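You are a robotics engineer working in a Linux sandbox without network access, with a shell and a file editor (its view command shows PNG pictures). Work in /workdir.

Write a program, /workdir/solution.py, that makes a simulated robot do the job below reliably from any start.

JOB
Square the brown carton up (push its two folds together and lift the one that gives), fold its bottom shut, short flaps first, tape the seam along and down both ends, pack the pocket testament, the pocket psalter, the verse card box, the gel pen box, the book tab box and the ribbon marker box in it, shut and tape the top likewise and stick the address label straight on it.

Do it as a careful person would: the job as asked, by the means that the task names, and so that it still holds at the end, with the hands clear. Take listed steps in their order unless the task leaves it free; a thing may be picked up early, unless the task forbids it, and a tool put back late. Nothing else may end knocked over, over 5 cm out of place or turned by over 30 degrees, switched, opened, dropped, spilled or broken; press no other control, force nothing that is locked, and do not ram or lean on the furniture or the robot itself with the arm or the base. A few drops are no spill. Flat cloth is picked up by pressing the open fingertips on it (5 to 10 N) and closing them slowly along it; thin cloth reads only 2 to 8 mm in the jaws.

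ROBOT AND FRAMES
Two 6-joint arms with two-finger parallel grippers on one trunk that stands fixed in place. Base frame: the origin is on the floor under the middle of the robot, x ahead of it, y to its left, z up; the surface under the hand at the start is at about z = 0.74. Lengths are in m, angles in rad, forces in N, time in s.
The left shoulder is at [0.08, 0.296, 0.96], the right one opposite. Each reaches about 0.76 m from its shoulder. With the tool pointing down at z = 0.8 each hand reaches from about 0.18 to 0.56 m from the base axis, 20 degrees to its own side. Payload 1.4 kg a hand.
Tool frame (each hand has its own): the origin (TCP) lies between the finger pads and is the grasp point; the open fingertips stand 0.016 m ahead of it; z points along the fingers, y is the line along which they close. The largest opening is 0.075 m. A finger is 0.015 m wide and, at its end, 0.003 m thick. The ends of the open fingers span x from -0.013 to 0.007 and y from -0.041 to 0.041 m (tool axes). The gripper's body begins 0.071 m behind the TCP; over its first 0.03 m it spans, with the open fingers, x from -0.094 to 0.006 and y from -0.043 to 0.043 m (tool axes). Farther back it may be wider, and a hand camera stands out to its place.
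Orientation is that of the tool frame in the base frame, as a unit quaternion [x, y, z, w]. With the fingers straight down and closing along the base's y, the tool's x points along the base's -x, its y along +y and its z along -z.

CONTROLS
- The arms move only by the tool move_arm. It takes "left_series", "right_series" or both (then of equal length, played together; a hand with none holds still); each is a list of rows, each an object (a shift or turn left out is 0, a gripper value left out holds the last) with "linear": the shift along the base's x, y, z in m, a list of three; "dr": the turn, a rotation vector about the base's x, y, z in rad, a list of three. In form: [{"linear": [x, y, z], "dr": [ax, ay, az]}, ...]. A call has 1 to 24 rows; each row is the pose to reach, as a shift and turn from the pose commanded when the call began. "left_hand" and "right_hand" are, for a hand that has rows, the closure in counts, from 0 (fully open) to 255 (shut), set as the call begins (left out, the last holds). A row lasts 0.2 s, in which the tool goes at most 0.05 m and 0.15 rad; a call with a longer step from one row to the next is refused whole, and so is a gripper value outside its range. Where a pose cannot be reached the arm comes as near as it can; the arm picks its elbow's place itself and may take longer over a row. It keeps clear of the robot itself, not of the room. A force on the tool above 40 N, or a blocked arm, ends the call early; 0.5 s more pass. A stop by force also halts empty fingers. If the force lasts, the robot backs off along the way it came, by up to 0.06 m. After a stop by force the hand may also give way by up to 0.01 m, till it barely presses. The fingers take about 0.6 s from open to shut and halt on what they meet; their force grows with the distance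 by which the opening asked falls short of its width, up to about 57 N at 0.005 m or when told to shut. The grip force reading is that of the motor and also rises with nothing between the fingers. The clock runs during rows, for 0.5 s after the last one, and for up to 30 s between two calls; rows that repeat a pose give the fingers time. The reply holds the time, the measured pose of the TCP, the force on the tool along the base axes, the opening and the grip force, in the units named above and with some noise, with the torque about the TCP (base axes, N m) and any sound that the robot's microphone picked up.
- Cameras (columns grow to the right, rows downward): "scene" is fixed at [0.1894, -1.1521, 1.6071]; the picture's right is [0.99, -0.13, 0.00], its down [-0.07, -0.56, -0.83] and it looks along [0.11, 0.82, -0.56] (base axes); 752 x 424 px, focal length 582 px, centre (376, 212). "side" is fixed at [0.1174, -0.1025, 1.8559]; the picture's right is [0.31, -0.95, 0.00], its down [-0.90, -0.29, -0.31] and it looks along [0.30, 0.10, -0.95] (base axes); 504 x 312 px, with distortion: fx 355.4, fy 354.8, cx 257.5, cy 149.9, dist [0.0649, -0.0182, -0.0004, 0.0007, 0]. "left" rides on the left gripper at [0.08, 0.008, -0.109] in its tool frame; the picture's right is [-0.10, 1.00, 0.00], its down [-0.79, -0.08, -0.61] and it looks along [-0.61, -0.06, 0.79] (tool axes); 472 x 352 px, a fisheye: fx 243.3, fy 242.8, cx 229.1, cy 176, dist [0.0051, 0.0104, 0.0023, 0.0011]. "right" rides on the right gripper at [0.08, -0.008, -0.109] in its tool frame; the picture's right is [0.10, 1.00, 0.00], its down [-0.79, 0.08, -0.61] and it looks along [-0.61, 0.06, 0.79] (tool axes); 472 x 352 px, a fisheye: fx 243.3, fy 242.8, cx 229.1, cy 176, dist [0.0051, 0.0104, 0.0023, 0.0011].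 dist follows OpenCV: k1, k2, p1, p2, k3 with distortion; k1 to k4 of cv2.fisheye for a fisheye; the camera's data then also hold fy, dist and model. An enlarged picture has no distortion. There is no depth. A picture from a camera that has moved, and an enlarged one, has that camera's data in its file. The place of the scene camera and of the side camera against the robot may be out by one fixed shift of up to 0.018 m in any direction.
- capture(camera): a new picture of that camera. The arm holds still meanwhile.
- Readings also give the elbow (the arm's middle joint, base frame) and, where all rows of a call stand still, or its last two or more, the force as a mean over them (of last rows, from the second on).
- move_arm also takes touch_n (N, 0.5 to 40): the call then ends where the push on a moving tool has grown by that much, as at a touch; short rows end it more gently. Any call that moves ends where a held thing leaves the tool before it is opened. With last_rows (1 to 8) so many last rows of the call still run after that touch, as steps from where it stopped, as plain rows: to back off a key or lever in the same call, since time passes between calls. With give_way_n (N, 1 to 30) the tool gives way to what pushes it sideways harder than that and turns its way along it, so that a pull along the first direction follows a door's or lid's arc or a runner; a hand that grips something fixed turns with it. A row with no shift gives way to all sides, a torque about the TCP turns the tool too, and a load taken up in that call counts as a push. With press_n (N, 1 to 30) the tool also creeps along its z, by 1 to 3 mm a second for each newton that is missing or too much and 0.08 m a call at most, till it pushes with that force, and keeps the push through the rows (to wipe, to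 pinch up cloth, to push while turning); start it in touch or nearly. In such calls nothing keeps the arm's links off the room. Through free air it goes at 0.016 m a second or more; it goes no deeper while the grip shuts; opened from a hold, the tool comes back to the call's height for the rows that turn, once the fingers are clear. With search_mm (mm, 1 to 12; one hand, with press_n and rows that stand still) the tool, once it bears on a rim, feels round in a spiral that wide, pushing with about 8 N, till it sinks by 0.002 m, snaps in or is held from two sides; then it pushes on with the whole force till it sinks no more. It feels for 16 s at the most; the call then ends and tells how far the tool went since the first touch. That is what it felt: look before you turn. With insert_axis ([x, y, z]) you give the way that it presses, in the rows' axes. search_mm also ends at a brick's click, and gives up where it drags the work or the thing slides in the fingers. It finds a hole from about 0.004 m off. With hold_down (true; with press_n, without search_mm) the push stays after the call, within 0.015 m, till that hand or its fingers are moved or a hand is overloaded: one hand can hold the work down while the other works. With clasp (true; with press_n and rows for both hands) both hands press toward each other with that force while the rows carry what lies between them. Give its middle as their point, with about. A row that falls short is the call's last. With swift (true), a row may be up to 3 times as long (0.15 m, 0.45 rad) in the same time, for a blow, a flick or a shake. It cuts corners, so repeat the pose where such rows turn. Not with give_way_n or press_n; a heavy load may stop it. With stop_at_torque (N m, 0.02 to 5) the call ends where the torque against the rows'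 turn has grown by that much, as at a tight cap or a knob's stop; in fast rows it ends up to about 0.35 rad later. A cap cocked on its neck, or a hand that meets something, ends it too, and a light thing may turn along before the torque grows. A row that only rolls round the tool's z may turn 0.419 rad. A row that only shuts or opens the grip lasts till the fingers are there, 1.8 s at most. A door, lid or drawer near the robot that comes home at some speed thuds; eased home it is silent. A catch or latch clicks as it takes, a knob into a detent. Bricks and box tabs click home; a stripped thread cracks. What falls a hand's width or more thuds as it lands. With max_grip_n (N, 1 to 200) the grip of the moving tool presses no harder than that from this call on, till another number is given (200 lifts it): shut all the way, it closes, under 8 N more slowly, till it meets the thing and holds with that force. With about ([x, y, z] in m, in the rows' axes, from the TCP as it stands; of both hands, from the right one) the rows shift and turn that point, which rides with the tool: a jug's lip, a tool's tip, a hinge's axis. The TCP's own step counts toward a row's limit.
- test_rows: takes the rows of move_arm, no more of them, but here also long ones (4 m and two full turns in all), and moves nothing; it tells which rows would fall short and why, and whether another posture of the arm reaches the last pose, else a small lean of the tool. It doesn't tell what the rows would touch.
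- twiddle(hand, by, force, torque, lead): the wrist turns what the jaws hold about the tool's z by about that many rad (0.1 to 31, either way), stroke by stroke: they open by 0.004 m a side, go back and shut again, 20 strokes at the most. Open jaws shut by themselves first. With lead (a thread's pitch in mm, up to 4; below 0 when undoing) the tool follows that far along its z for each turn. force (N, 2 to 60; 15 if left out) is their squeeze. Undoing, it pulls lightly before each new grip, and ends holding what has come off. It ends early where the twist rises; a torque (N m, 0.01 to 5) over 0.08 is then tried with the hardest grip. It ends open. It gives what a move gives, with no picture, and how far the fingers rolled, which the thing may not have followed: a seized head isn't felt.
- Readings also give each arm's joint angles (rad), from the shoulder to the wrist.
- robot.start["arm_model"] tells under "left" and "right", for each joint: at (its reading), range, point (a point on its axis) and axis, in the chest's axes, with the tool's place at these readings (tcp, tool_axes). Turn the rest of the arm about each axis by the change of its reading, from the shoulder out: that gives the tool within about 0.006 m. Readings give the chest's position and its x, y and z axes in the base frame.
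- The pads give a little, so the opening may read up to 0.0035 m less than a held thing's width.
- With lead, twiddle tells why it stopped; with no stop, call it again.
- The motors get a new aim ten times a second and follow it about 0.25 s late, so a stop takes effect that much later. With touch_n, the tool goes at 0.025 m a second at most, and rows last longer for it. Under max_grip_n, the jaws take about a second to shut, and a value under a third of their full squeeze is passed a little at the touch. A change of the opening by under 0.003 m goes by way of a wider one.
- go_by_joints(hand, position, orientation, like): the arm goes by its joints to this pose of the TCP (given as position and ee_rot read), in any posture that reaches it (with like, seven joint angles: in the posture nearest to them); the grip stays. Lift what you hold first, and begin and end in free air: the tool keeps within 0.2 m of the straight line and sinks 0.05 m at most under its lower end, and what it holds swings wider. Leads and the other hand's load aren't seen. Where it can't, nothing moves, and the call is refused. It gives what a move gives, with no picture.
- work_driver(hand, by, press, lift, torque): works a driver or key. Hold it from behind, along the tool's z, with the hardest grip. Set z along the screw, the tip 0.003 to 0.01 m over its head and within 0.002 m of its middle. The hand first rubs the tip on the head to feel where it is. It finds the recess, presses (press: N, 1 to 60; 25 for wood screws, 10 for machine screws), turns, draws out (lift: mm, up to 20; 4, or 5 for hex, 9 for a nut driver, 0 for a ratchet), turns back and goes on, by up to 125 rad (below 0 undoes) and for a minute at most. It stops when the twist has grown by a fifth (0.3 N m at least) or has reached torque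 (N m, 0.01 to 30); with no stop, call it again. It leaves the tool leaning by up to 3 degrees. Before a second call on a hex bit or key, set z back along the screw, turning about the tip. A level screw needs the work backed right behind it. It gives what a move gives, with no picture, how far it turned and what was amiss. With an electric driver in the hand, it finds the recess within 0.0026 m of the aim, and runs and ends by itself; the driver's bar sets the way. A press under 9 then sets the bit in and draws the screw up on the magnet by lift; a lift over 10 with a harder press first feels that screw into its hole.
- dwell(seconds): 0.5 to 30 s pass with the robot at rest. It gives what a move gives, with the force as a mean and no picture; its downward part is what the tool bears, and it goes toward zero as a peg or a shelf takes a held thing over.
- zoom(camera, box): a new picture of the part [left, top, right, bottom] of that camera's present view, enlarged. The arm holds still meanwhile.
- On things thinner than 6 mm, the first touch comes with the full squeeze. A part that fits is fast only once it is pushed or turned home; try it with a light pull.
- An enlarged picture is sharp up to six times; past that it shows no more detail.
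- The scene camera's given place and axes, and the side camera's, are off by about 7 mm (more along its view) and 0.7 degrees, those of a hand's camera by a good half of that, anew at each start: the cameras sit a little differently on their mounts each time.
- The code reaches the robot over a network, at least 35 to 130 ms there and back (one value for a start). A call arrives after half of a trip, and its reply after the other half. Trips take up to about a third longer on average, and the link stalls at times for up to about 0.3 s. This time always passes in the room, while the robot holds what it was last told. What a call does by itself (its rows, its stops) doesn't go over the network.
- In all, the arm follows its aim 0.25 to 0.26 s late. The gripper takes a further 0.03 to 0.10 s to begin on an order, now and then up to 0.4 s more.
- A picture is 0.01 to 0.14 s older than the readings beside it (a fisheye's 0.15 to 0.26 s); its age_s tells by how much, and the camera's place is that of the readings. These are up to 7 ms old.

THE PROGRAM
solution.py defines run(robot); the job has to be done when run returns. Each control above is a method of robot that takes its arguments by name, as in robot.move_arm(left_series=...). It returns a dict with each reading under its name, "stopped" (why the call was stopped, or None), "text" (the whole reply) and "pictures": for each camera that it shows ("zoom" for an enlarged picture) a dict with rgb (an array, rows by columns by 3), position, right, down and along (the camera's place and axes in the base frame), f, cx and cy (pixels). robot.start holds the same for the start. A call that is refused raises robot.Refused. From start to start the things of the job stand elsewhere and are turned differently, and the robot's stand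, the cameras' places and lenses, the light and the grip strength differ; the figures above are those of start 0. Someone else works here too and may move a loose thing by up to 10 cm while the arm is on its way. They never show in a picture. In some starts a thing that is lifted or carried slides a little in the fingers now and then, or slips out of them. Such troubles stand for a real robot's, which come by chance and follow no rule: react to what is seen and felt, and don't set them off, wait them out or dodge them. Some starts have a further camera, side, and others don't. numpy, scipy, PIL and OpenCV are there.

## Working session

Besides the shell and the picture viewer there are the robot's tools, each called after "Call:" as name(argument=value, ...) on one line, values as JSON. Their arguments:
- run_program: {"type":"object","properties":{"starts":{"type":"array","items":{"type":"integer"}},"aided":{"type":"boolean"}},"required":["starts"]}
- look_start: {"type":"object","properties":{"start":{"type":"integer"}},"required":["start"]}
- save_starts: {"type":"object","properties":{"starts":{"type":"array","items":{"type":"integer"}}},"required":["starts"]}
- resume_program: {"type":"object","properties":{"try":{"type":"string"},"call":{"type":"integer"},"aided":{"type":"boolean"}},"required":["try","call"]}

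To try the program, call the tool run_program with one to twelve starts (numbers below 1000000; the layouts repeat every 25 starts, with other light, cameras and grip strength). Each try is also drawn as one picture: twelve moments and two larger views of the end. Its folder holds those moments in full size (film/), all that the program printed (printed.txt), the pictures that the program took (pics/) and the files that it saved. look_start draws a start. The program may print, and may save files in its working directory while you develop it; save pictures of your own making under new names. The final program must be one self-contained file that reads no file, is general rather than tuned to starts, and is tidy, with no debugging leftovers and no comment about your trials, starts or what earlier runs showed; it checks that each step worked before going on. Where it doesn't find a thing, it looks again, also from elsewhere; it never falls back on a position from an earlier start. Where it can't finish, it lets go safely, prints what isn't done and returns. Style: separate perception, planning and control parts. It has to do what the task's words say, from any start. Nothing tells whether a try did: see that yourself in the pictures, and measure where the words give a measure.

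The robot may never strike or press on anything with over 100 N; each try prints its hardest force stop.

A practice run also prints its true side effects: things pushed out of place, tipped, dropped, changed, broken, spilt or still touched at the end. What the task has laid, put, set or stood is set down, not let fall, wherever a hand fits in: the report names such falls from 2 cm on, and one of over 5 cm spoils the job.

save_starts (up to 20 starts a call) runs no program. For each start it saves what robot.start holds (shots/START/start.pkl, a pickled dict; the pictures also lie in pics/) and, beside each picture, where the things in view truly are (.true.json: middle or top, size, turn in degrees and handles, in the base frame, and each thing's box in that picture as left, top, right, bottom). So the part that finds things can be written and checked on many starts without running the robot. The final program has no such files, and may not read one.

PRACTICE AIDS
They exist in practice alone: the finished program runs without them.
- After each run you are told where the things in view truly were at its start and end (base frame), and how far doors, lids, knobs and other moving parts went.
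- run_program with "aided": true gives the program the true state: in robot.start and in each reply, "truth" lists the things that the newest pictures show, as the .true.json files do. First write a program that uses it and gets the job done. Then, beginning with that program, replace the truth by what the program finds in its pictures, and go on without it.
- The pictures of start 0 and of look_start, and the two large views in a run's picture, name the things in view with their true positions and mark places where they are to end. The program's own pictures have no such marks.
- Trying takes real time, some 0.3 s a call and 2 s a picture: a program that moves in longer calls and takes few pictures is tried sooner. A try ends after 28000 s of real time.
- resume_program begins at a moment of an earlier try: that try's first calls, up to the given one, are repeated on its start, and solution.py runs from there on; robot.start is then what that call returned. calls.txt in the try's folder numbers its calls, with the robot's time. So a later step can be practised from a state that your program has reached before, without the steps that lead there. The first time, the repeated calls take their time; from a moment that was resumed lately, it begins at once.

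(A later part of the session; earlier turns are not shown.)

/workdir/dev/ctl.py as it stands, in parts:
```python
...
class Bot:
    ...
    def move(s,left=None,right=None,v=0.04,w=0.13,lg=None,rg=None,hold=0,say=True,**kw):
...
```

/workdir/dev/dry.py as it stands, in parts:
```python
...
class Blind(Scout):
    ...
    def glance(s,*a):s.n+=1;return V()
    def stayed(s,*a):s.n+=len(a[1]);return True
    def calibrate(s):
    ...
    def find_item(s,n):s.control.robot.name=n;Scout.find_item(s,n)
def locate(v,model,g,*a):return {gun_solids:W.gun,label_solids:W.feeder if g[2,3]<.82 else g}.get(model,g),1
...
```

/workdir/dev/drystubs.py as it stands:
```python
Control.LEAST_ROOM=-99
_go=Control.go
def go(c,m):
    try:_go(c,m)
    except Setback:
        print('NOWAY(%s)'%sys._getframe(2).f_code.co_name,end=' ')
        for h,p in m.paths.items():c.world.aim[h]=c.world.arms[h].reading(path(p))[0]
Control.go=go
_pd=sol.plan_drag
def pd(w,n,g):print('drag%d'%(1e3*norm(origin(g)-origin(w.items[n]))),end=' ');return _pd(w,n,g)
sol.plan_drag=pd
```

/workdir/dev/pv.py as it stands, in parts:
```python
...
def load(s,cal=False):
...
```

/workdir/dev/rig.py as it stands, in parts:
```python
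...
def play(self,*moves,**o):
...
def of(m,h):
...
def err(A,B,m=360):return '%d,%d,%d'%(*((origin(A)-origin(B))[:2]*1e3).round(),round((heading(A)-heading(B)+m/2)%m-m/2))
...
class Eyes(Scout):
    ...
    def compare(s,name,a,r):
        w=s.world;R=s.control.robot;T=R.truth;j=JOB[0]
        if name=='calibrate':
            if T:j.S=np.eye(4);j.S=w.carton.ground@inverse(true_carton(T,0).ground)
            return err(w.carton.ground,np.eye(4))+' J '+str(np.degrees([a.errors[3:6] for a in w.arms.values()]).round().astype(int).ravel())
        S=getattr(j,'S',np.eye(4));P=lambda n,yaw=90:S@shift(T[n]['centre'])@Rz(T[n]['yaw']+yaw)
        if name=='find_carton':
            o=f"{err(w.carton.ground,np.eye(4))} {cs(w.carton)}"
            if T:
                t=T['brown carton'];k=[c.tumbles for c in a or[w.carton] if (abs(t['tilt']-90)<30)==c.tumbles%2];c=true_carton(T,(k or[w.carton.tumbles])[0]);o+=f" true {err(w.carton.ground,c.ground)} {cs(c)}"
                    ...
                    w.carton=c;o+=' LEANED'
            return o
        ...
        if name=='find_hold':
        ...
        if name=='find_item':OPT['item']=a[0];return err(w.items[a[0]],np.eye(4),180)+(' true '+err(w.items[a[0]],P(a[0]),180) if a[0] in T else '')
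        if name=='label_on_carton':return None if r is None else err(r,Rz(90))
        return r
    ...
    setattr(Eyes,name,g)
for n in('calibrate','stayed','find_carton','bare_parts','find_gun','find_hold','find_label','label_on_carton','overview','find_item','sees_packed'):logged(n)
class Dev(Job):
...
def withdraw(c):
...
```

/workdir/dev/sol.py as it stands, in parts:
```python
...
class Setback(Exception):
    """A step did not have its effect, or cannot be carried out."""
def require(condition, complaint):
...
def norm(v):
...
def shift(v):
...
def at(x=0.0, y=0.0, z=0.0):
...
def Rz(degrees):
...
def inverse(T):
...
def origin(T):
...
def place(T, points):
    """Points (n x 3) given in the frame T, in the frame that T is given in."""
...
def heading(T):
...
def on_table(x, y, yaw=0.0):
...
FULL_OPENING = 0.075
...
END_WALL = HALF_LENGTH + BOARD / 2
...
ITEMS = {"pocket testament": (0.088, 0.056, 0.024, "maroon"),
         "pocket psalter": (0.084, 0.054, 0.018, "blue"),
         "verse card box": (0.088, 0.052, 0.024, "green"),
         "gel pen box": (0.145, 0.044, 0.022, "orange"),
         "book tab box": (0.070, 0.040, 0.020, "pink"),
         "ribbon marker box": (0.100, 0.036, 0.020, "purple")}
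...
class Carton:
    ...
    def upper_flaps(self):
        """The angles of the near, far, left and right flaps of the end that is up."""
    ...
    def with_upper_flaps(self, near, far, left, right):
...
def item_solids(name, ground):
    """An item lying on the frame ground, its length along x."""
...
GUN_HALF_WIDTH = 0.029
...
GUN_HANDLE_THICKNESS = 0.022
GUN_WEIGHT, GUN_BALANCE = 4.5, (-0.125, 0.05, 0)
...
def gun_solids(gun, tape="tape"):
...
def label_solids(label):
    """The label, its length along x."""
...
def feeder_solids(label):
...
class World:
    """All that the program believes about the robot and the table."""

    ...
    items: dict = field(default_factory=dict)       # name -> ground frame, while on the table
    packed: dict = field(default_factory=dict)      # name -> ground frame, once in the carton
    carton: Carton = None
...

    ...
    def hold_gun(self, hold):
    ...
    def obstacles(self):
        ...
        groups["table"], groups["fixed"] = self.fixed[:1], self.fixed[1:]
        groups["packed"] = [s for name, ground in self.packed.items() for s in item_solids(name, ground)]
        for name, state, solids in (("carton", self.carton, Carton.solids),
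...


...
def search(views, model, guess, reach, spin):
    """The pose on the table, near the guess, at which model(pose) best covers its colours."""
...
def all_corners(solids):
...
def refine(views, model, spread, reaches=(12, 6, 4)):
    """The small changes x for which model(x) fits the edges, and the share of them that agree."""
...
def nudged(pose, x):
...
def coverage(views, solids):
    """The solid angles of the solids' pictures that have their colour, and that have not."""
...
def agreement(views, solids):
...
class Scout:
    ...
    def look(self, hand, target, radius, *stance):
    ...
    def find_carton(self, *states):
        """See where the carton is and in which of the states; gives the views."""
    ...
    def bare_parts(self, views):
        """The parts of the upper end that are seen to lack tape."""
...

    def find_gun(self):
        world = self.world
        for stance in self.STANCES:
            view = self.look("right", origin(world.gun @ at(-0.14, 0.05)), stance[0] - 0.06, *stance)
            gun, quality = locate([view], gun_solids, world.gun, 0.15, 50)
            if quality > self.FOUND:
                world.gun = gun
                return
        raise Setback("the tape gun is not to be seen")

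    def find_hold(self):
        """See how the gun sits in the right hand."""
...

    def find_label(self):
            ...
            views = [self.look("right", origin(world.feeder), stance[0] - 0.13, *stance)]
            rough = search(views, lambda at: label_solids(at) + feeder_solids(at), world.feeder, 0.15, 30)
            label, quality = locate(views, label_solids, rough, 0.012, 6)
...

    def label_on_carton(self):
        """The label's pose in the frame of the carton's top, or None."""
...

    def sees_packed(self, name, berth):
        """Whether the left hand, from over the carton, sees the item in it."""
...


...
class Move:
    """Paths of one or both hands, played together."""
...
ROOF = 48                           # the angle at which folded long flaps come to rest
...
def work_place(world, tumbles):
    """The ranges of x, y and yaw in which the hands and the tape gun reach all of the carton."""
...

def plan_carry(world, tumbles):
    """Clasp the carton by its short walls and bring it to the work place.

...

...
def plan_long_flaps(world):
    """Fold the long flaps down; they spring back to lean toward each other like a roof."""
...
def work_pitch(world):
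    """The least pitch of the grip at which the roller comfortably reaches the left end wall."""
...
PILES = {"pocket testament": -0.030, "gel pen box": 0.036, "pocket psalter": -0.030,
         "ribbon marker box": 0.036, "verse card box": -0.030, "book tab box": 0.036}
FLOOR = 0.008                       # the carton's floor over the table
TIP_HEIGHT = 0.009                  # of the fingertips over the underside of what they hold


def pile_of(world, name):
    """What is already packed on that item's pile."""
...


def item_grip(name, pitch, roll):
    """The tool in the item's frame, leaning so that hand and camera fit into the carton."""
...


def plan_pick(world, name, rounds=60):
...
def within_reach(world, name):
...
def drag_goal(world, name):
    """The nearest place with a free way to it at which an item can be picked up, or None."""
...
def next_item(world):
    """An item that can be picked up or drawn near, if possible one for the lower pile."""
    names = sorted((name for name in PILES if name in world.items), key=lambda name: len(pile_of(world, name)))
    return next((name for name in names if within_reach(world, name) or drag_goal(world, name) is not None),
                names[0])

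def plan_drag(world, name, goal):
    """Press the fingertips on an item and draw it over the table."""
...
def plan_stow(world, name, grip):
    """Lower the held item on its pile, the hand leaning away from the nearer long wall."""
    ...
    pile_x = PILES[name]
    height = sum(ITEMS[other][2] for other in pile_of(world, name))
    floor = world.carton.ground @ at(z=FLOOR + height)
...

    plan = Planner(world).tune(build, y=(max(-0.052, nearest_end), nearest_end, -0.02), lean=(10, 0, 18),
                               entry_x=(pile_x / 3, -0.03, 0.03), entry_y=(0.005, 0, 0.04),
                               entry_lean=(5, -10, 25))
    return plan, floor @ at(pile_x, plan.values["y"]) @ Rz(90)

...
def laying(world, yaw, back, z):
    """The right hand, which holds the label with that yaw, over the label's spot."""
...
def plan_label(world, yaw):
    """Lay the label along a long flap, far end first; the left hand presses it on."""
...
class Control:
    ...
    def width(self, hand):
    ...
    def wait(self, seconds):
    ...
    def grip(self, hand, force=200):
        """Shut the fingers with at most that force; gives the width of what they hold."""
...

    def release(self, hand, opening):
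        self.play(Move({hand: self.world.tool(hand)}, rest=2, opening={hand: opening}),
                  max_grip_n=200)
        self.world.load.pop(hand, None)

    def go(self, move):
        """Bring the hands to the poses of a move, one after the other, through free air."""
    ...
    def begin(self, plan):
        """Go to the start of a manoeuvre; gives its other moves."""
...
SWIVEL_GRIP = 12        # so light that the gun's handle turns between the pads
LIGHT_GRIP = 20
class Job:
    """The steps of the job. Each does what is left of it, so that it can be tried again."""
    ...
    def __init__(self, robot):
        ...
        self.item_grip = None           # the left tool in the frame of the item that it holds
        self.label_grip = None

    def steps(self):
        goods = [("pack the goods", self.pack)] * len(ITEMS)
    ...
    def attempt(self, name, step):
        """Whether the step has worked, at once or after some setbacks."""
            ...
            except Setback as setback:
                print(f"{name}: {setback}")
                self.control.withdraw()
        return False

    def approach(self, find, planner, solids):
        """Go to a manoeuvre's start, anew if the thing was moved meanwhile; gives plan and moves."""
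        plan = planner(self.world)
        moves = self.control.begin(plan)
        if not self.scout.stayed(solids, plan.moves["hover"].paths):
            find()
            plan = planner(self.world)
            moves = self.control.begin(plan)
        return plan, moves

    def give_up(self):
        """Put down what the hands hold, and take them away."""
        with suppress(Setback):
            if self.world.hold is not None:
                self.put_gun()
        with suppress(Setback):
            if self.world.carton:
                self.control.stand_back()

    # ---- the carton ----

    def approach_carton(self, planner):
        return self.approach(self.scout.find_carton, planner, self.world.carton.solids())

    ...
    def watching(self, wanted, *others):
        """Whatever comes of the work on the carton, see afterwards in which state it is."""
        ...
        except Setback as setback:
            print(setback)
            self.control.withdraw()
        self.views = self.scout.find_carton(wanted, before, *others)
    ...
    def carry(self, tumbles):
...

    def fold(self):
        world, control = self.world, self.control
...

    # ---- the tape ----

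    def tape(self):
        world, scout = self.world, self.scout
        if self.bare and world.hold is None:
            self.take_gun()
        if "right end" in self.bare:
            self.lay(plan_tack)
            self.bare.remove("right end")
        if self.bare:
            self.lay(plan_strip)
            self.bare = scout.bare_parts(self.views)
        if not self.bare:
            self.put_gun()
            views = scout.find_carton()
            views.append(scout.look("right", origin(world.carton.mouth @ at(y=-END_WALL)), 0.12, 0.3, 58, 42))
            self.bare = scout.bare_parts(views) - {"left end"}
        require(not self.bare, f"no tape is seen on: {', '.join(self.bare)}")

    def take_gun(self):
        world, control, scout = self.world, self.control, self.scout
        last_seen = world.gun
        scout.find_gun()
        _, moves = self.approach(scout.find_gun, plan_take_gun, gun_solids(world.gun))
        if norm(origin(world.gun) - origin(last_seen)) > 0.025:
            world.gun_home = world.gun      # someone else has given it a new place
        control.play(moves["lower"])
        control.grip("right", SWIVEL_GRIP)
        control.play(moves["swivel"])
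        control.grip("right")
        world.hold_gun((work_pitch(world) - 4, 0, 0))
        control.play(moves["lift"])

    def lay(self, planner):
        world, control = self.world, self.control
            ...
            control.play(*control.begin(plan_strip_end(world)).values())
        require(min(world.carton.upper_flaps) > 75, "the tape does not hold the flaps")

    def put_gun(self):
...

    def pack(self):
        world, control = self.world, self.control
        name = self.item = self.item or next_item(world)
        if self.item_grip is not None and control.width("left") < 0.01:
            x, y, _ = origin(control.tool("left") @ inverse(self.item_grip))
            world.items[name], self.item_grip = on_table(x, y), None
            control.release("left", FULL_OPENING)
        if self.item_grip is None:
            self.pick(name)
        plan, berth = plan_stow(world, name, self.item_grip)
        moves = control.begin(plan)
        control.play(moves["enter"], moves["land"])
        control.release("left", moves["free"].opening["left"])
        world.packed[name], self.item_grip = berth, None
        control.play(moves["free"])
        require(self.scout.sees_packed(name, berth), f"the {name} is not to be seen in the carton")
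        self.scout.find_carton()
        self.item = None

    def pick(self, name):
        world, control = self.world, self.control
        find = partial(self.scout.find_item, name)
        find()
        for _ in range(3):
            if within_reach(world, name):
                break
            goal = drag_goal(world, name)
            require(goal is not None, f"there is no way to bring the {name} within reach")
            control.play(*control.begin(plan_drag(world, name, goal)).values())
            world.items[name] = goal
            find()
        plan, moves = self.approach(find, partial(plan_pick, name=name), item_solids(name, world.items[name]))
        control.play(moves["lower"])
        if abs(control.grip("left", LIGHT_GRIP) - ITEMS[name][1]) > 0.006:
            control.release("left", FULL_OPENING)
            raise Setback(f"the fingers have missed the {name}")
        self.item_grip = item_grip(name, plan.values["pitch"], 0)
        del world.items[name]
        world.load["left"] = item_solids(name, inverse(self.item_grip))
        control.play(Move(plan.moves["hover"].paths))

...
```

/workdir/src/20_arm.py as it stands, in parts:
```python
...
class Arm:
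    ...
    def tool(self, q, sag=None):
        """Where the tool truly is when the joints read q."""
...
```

```bash
cd /workdir; tools/ed <<'E'
# world
sub('30','# name -> ground frame, once in the carton','# name -> ground frame, in that of the carton')
sub('30','''[s for name, ground in self.packed.items() for s in item_solids(name, ground)]''','''[solid for name, berth in self.packed.items()
                            for solid in item_solids(name, self.carton.ground @ berth)]''')
# planning
sub('52','''def plan_carry(''','''def at_work_place(world):
    ground = world.carton.ground
    ranges = np.array(list(work_place(world, world.carton.tumbles).values()))
    now = np.r_[origin(ground)[:2], heading(ground)]
    return np.all(np.abs(now - np.clip(now, ranges[:, 1], ranges[:, 2])) < (0.018, 0.025, 5))


def plan_carry(''')
sub('56','TIP_HEIGHT = 0.009','TIP_HEIGHT = 0.008')
cut('56','def pile_of','def item_grip','''def pile_height(world, name):
    """How high the goods in the carton reach over its floor where that item is to lie."""
    spot = [(PILES[name], PILE_Y, 0)]
    tops = [berth[2, 3] + ITEMS[other][2] for other, berth in world.packed.items()
            if np.all(np.abs(place(inverse(berth), spot)[0, :2]) < np.array(ITEMS[other][:2]) / 2 + 0.015)]
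    return max(tops, default=FLOOR) - FLOOR


''')
sub('56','FLOOR = 0.008 ','PILE_Y = -0.052\nFLOOR = 0.008 ')
sub('56','''    names = sorted((name for name in PILES if name in world.items), key=lambda name: len(pile_of(world, name)))
''','''    names = sorted((name for name in PILES if name in world.items),
                   key=lambda name: round(pile_height(world, name) / 0.022))
''')
sub('56','height = sum(ITEMS[other][2] for other in pile_of(world, name))','height = pile_height(world, name)')
sub('56','max(-0.052, nearest_end)','max(PILE_Y, nearest_end)')
sub('56','floor @ at(pile_x, plan.values["y"]) @ Rz(90)','at(pile_x, plan.values["y"], FLOOR + height) @ Rz(90)')
# scout
sub('45','lambda at: label_solids(at) + feeder_solids(at)','lambda top: label_solids(top) + feeder_solids(top)')
cut('45','    def find_gun','    def find_hold','''    def find_gun(self):
        world = self.world
        for stance, spin in zip(self.STANCES, (50, 180, 180)):
            view = self.look("right", origin(world.gun @ at(-0.14, 0.05)), stance[0] - 0.06, *stance)
            gun, quality = locate([view], gun_solids, world.gun, 0.15, spin)
            if quality > self.FOUND:
                world.gun = gun
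                return
        raise Setback("the tape gun is not to be seen")

''')
cut('45','    def sees_packed',None,'''    def sights(self, name):
        """Whether the left hand, from close by, still sees the item; corrects its place."""
        ground, views = self.world.items[name], [self.glance("left", origin(self.world.items[name]), 0.12)]
        x, quality = refine(views, lambda x: item_solids(name, nudged(ground, x)), [0.01, 0.01, 5], (30, 15, 6))
        self.world.items[name] = nudged(ground, x)
        return quality > self.FOUND

    def find_packed(self, name, berth=None):
        """Whether the item lies in the carton: near its berth, under the hand, or else anywhere."""
        world, model = self.world, partial(item_solids, name)
        ground = world.carton.ground
        if berth is not None:
            views = [self.glance("left", origin(ground @ berth), 0.13)]
            places = [search(views, model, ground @ berth, 0.04, 30)]
        else:
            views = [self.look("left", origin(ground), 0.17, 0.38, 5, swing) for swing in (-30, 30)]
            places = [search(views, model, ground @ at(z=FLOOR + z), 0.06, 90) for z in (0, 0.022, 0.044)]
        found = max(places, key=lambda pose: agreement(views, model(pose)))
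        right, wrong = coverage(views, model(found))
        if right > 0.5 * wrong:
            world.packed[name] = inverse(ground) @ found
            world.items.pop(name, None)
        return name in world.packed
''')
# job
cut('70','        self.label_grip = None','    def steps','''        self.way_back = None            # the moves that lead to where the held thing was taken from

''')
sub('70','''                print(f"{name}: {setback}")
                self.control.withdraw()
        return False
''','''                print(f"{name}: {setback}")
                self.recover()
        return False

    def recover(self):
        """After a setback, note what has slipped out of the fingers, and get clear."""
        world, control = self.world, self.control
        control.wait(1)
        for hand in [hand for hand in world.load if control.width(hand) < 0.01]:
            x, y, _ = place(control.tool(hand), all_corners(world.load[hand])).mean(0)
            if hand == "left":
                world.items[self.item], self.item_grip, self.way_back = on_table(x, y), None, None
            else:
                world.gun = on_table(x, y, heading(world.gun_home)) @ at(0.14, -0.05, GUN_HALF_WIDTH)
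                world.hold = None
            with suppress(Setback):
                control.release(hand, FULL_OPENING)
        control.withdraw()
''')
sub('70','''                self.put_gun()
        with suppress(Setback):
''','''                self.put_gun()
            if self.way_back:
                over, down = self.way_back
                self.control.go(over)
                self.control.play(down)
                self.control.release(*down.paths, FULL_OPENING)
                self.control.play(over)
        with suppress(Setback):
''')
sub('70','''            print(setback)
            self.control.withdraw()''','''            print(setback)
            self.recover()''')
cut('70','    def fold(self)','    # ---- the tape','''    def seat(self):
        """Bring the carton back to the work place if it has wandered off."""
        if not self.world.load and not at_work_place(self.world):
            self.carry(0)

    def fold(self):
        world, control = self.world, self.control
        self.seat()
        long_flaps_up = max(world.carton.upper_flaps[:2]) < 25
        moves = self.approach_carton(plan_short_flaps)[1] if long_flaps_up else {}
        unpin = moves.pop("unpin", None)
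        states = [world.carton.with_upper_flaps(near, far, 86, 86) for near in (ROOF, 0) for far in (ROOF, 0)]
        with self.watching(*states):
            control.play(*moves.values())
            world.carton = states[-1]
            hover, *moves = plan_long_flaps(world).moves.values()
            if unpin:
                control.go(hover.of("left"))
                control.play(*(replace(move.of("left"), rest=0) for move in moves[:3]), unpin)
                control.go(hover.of("right"))
                control.play(*(move.of("right") for move in moves[:3]), *moves[3:])
            else:
                control.go(hover)
                control.play(*moves)
        require(min(world.carton.upper_flaps) > 25, "a flap still stands up")
        self.bare = {"left end", "seam", "right end"}

''')
cut('70','    def tape(self)','        control.play(moves["lower"])','''    def tape(self):
        world, scout = self.world, self.scout
        if world.hold is None and (self.bare or not self.gun_is_home()):
            self.seat()
            self.take_gun()
        if "right end" in self.bare:
            self.lay(plan_tack)
            self.bare.remove("right end")
        if self.bare:
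            self.lay(plan_strip)
            self.bare = scout.bare_parts(self.views)
        if not self.bare:
            if world.hold is not None:
                self.put_gun()
            views = scout.find_carton()
            views.append(scout.look("right", origin(world.carton.mouth @ at(y=-END_WALL)), 0.12, 0.3, 58, 42))
            self.bare = scout.bare_parts(views) - {"left end"}
        require(not self.bare, f"no tape is seen on: {', '.join(self.bare)}")
        require(self.gun_is_home(), "the tape gun is not back in its place")

    def gun_is_home(self):
        offset = inverse(self.world.gun_home @ shift(GUN_BALANCE)) @ self.world.gun @ shift(GUN_BALANCE)
        return norm(origin(offset)) < 0.035 and abs(heading(offset)) < 20

    def take_gun(self):
        world, control, scout = self.world, self.control, self.scout
        left_at_home = self.gun_is_home()
        scout.find_gun()
        _, moves = self.approach(scout.find_gun, plan_take_gun, gun_solids(world.gun))
        if left_at_home and not self.gun_is_home():
            world.gun_home = world.gun      # someone else has given it a new place
''')
sub('70','''        control.grip("right", SWIVEL_GRIP)
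        control.play(moves["swivel"])
        control.grip("right")
        world.hold_gun((work_pitch(world) - 4, 0, 0))
        control.play(moves["lift"])''','''        control.grasp("right", SWIVEL_GRIP, GUN_HANDLE_THICKNESS)
        world.hold_gun((work_pitch(world) - 4, 0, 0))
        control.play(moves["swivel"])
        control.grip("right")
        control.play(moves["lift"])''')
sub('70','''        require(min(world.carton.upper_flaps) > 75,''','''        require(world.hold is not None, "the tape gun has slipped out of the hand")
        require(min(world.carton.upper_flaps) > 75,''')
cut('70','    def pack(self)',None,'''    def pack(self):
        world, control, scout = self.world, self.control, self.scout
        if self.item is None:
            self.seat()
            self.item = next_item(world)
        elif self.item_grip is None:
            scout.find_carton()
            scout.find_packed(self.item)
        name = self.item
        if name not in world.packed:
            if self.item_grip is None:
                self.draw_near(name)
                self.pick(name)
            plan, berth = plan_stow(world, name, self.item_grip)
            moves = control.begin(plan)
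            control.play(moves["enter"], moves["land"])
            control.release("left", moves["free"].opening["left"])
            self.item_grip = self.way_back = None
            control.play(moves["free"])
            if not scout.find_packed(name, berth):
                world.items[name] = world.carton.ground @ at(y=0.2)
                raise Setback(f"the {name} is not to be seen in the carton")
            scout.find_carton()
        self.item = None

    def draw_near(self, name):
        world, control = self.world, self.control
        self.scout.find_item(name)
        for _ in range(3):
            if within_reach(world, name):
                return
            goal = drag_goal(world, name)
            require(goal is not None, f"there is no way to bring the {name} within reach")
            control.play(*control.begin(plan_drag(world, name, goal)).values())
            world.items[name] = goal
            self.scout.find_item(name)

    def pick(self, name):
        world, control = self.world, self.control
        control.begin(plan_pick(world, name))
        require(self.scout.sights(name), f"the {name} is no longer where it was")
        plan = plan_pick(world, name)
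        over, down = Move(plan.moves["hover"].paths), control.begin(plan)["lower"]
        control.play(down)
        control.grasp("left", LIGHT_GRIP, ITEMS[name][1])
        self.item_grip, self.way_back = item_grip(name, plan.values["pitch"], 0), (over, down)
        del world.items[name]
        world.load["left"] = item_solids(name, inverse(self.item_grip))
        control.play(over)

    def label(self):
        world, control, scout = self.world, self.control, self.scout
        self.seat()
        scout.find_label()
        plan, moves = self.approach(scout.find_label, plan_peel, label_solids(world.feeder))
        control.play(moves["enter"])
        control.grip("right", LIGHT_GRIP)
        control.play(moves["peel"])
        *laying, away, dab, free = control.begin(plan_label(world, plan.values["yaw"])).values()
        scout.stayed(label_solids(world.tool("right") @ at(z=0.04)), ["left", "right"])
        control.play(laying[0])
        scout.stayed(label_solids(world.tool("right") @ at(z=0.04)), ["left", "right"])
        control.play(*laying[1:])
        control.go(away)
        control.play(dab, free)
        scout.find_carton()
        scout.label_on_carton()


def run(robot):
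    job = Job(robot)
    steps = job.steps()
    while steps and job.attempt(*steps[0]):
        del steps[0]
    if not steps:
        print("The carton is packed, taped and labelled.")
        return
    job.give_up()
    print("Not done: " + "; ".join(dict.fromkeys(name for name, _ in steps)))
    print("Not packed: " + (", ".join(name for name in ITEMS if name not in job.world.packed) or "nothing"))
''')
sub('60','''    def release(self, hand, opening):
        self.play(Move({hand: self.world.tool(hand)}, rest=2, opening={hand: opening}),
                  max_grip_n=200)
        self.world.load.pop(hand, None)
''','''    def grasp(self, hand, force, width):
        """Grip a thing of that width; if it is missed, open again."""
        if abs(self.grip(hand, force) - width) > 0.006:
            self.release(hand, min(width + 0.03, FULL_OPENING))
            raise Setback("the fingers have missed")

    def release(self, hand, opening):
        self.world.load.pop(hand, None)
        self.play(Move({hand: self.world.tool(hand)}, rest=2, opening={hand: opening}), max_grip_n=200)
''')
sub('dev/rig.py',"'find_item','sees_packed'):logged","'find_item','sights','find_packed'):logged")
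sub('dev/rig.py',"        if name=='label_on_carton'","        if name=='find_packed':return str(r)+(' '+err(w.packed[a[0]],Rz(90),180)+(' true '+err(w.carton.ground@w.packed[a[0]],P(a[0]),180) if a[0] in T else '') if r else '')\n        if name=='sights':return str(r)+(' true '+err(w.items[a[0]],P(a[0]),180) if a[0] in T else '')\n        if name=='label_on_carton'")
E
cat dev/dry.py; cat tools/dryall; grep -h "w=" runs/065_start115/log.txt | cut -c1-80 | head -5
```

```text
"""dry N...: the whole job on an echoing robot with ideal perception, per layout"""
import sys,os,re;sys.path.insert(0,'/workdir/dev')
import sol,pickle,lay,fake,time
from sol import *
class Echo:
    Refused=RuntimeError
    def __init__(s): s.start=pickle.load(open('/workdir/shots/10/start.pkl','rb'));s.t=0;s.name=None
    def rep(s,aim={}):
        w=J.world;r=dict(s.start,stopped=None,text='',time=s.t)
        for h in HANDS:
            T=aim.get(h,w.aim[h]);r[h+'_position']=origin(T);r[h+'_ee_rot']=Rotation.from_matrix(T[:3,:3]).as_quat();r[h+'_gripper_width']=max(ITEMS[s.name][1] if s.name and h=='left' else .022 if len(w.packed)<6 or J.bare or w.hold is not None else 0,w.opening[h])
        return r
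    def dwell(s,seconds): s.t+=seconds;return s.rep()
    def move_arm(s,**k):
        w=J.world;a={}
        for h in HANDS:
            if h+'_series' in k:
                r=k[h+'_series'][-1];T=twist([0,0,0]+r['dr'])@w.aim[h];T[:3,3]=origin(w.aim[h])+r['linear'];a[h]=T;n=len(k[h+'_series'])
        s.t+=.5+.2*n;return s.rep(a)
class V:
    def disregard(s,x):return s
class Blind(Scout):
    n=0
    def glance(s,*a):s.n+=1;return V()
    def stayed(s,*a):s.n+=len(a[1]);return True
    def calibrate(s):
        w=s.world;w.arms,w.carton,w.fixed=W.arms,W.carton,W.fixed
    def overview(s,names):s.world.items.update({n:W.items[n] for n in names})
    def find_item(s,n):s.control.robot.name=n;Scout.find_item(s,n)
def locate(v,model,g,*a):return {gun_solids:W.gun,label_solids:W.feeder if g[2,3]<.82 else g}.get(model,g),1
sol.Scout=Blind;sol.locate=locate;sol.search=lambda v,m,g,*a:g;sol.coverage=lambda *a:np.array([1,0]);sol.fit_carton=lambda v,g,*a:(g,1);sol.fit_hold=lambda v,t,g:(g,1);sol.taped_shares=lambda *a:{}
if os.path.exists('/workdir/dev/drystubs.py'):exec(open('/workdir/dev/drystubs.py').read())
_tune=Planner.tune;LIM=float(os.environ.get('LIM',0))
def tune(self,build,*a,**k):
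    p=_tune(self,build,*a,**k);n=build.__qualname__.split('.')[0][5:]
    if p.room<LIM and n not in('pick','put_gun') and (n,self.world.carton.tumbles)!=('take_gun',3):print(f'{n}{self.world.carton.tumbles}.'+re.sub(r'\[[^\]]*\]','',fake.explain(self,p.moves,p.room+.01,1)),end=' ')
    return p
Planner.tune=tune;Job.TRIES=1;sol.print=lambda x:print('<%s>'%x,end=' ')
for s in map(int,sys.argv[1:]):
    W=fake.world(s%25,s);R=Echo();J=Job(R);t=time.time();print(s,origin(W.carton.ground)[:2],end=' ')
    for st in J.steps():
        if not J.attempt(*st):pickle.dump(J.world,open(f'/tmp/dry{s}.pkl','wb'));break
    print(''.join('AB'[PILES[n]>0] for n in J.world.packed),flush=True)
#!/bin/bash
# dryall N...: dry runs on two processors
/workdir/tools/build; echo "$@" | xargs -n1 -P2 sh -c 'OMP_NUM_THREADS=1 OPENBLAS_NUM_THREADS=1 python3 /workdir/dev/dry.py $0 2>&1 | tail -n 3' | sort -n | cut -c1-${W:-300}
  #95 205s crack.crease l:e[1 3 0] F[0 4 3] r:e[ 0 -1  0] F[ 4  3 -1]  | lw=16
  #96 206s crack.free r:e[-1  0 -3] F[ 0  1 -3] l:e[-1  0 -2] F[ 0 -1 -2]  | lw=
  #111 243s raise.lower l:e[0 2 1] F[0 1 2] r:e[0 0 0] F[ 0 -1  3]  | lw=16
  #112 244s raise.brace l:e[-1  1  1] F[-3 -1  4]  | lw=16
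  #114 253s raise.raise l:e[ 0 10 -2] F[-2  9  9] r:e[ 0 -9 -4] F[-5 -8  0]  | l
```

```bash
cd /workdir; grep -h " w=" runs/065_start115/log.txt | cut -c1-80 | head -4; cat dev/drystubs.py; tools/ed <<'E'
sub('70','''            control.play(moves["free"])
            if not scout.find_packed(name, berth):
                world.items[name] = world.carton.ground @ at(y=0.2)
                raise Setback(f"the {name} is not to be seen in the carton")
''','''            world.items[name] = world.carton.ground @ at(y=0.25)        # until it is seen inside
            control.play(moves["free"])
            require(scout.find_packed(name, berth), f"the {name} is not to be seen in the carton")
''')
sub('dev/dry.py',"    def calibrate(s):","    def sights(s,*a):return True\n    def calibrate(s):")
sub('dev/dry.py',"    for st in J.steps():\n        if not J.attempt(*st):","    for st in J.steps():\n        if not J.attempt(*st):")
E
tools/dryall 4 17
```

```text
  #180 429s None r:e[0 0 0] F[2 1 0] w=0.0221  | fb=52 gun[0.409, -0.223, 0.769]
  #183 440s None r:e[ -5  -1 -26] F[-1  0 -4] w=0.0219  | bb=52 fb=52 gun[0.552,
  #257 623s None r:e[3 0 8] F[-2  0  4] w=0.0219 ROLL[ 138 -383 -149] t-5 d[  1 
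  #260 635s None r:e[  8 -11   5] F[-3 -8 26] w=0.0491 ROLL[-288 -282 -322] t13 
Control.LEAST_ROOM=-99
_go=Control.go
def go(c,m):
    try:_go(c,m)
    except Setback:
        print('NOWAY(%s)'%sys._getframe(2).f_code.co_name,end=' ')
        for h,p in m.paths.items():c.world.aim[h]=c.world.arms[h].reading(path(p))[0]
Control.go=go
_pd=sol.plan_drag
def pd(w,n,g):print('drag%d'%(1e3*norm(origin(g)-origin(w.items[n]))),end=' ');return _pd(w,n,g)
sol.plan_drag=pd
4 [0.387 0.07 ] drag35 drag85 peel3.enter:r.free=-0.22(body/stand) label3.lay:r.work=-0.01(body/carton) ABABAB
17 [0.334 0.1  ] strip1.hold:l.free=-0.03(cam/stand) drag85 drag135 drag85 strip3.hold:l.free=-0.15(cam/stand) label3.lay:r.free=-0.65(body/fixed) ABABAB
```

```bash
cd /workdir; tools/sol "tries=3"
```

```text
(no output)
```

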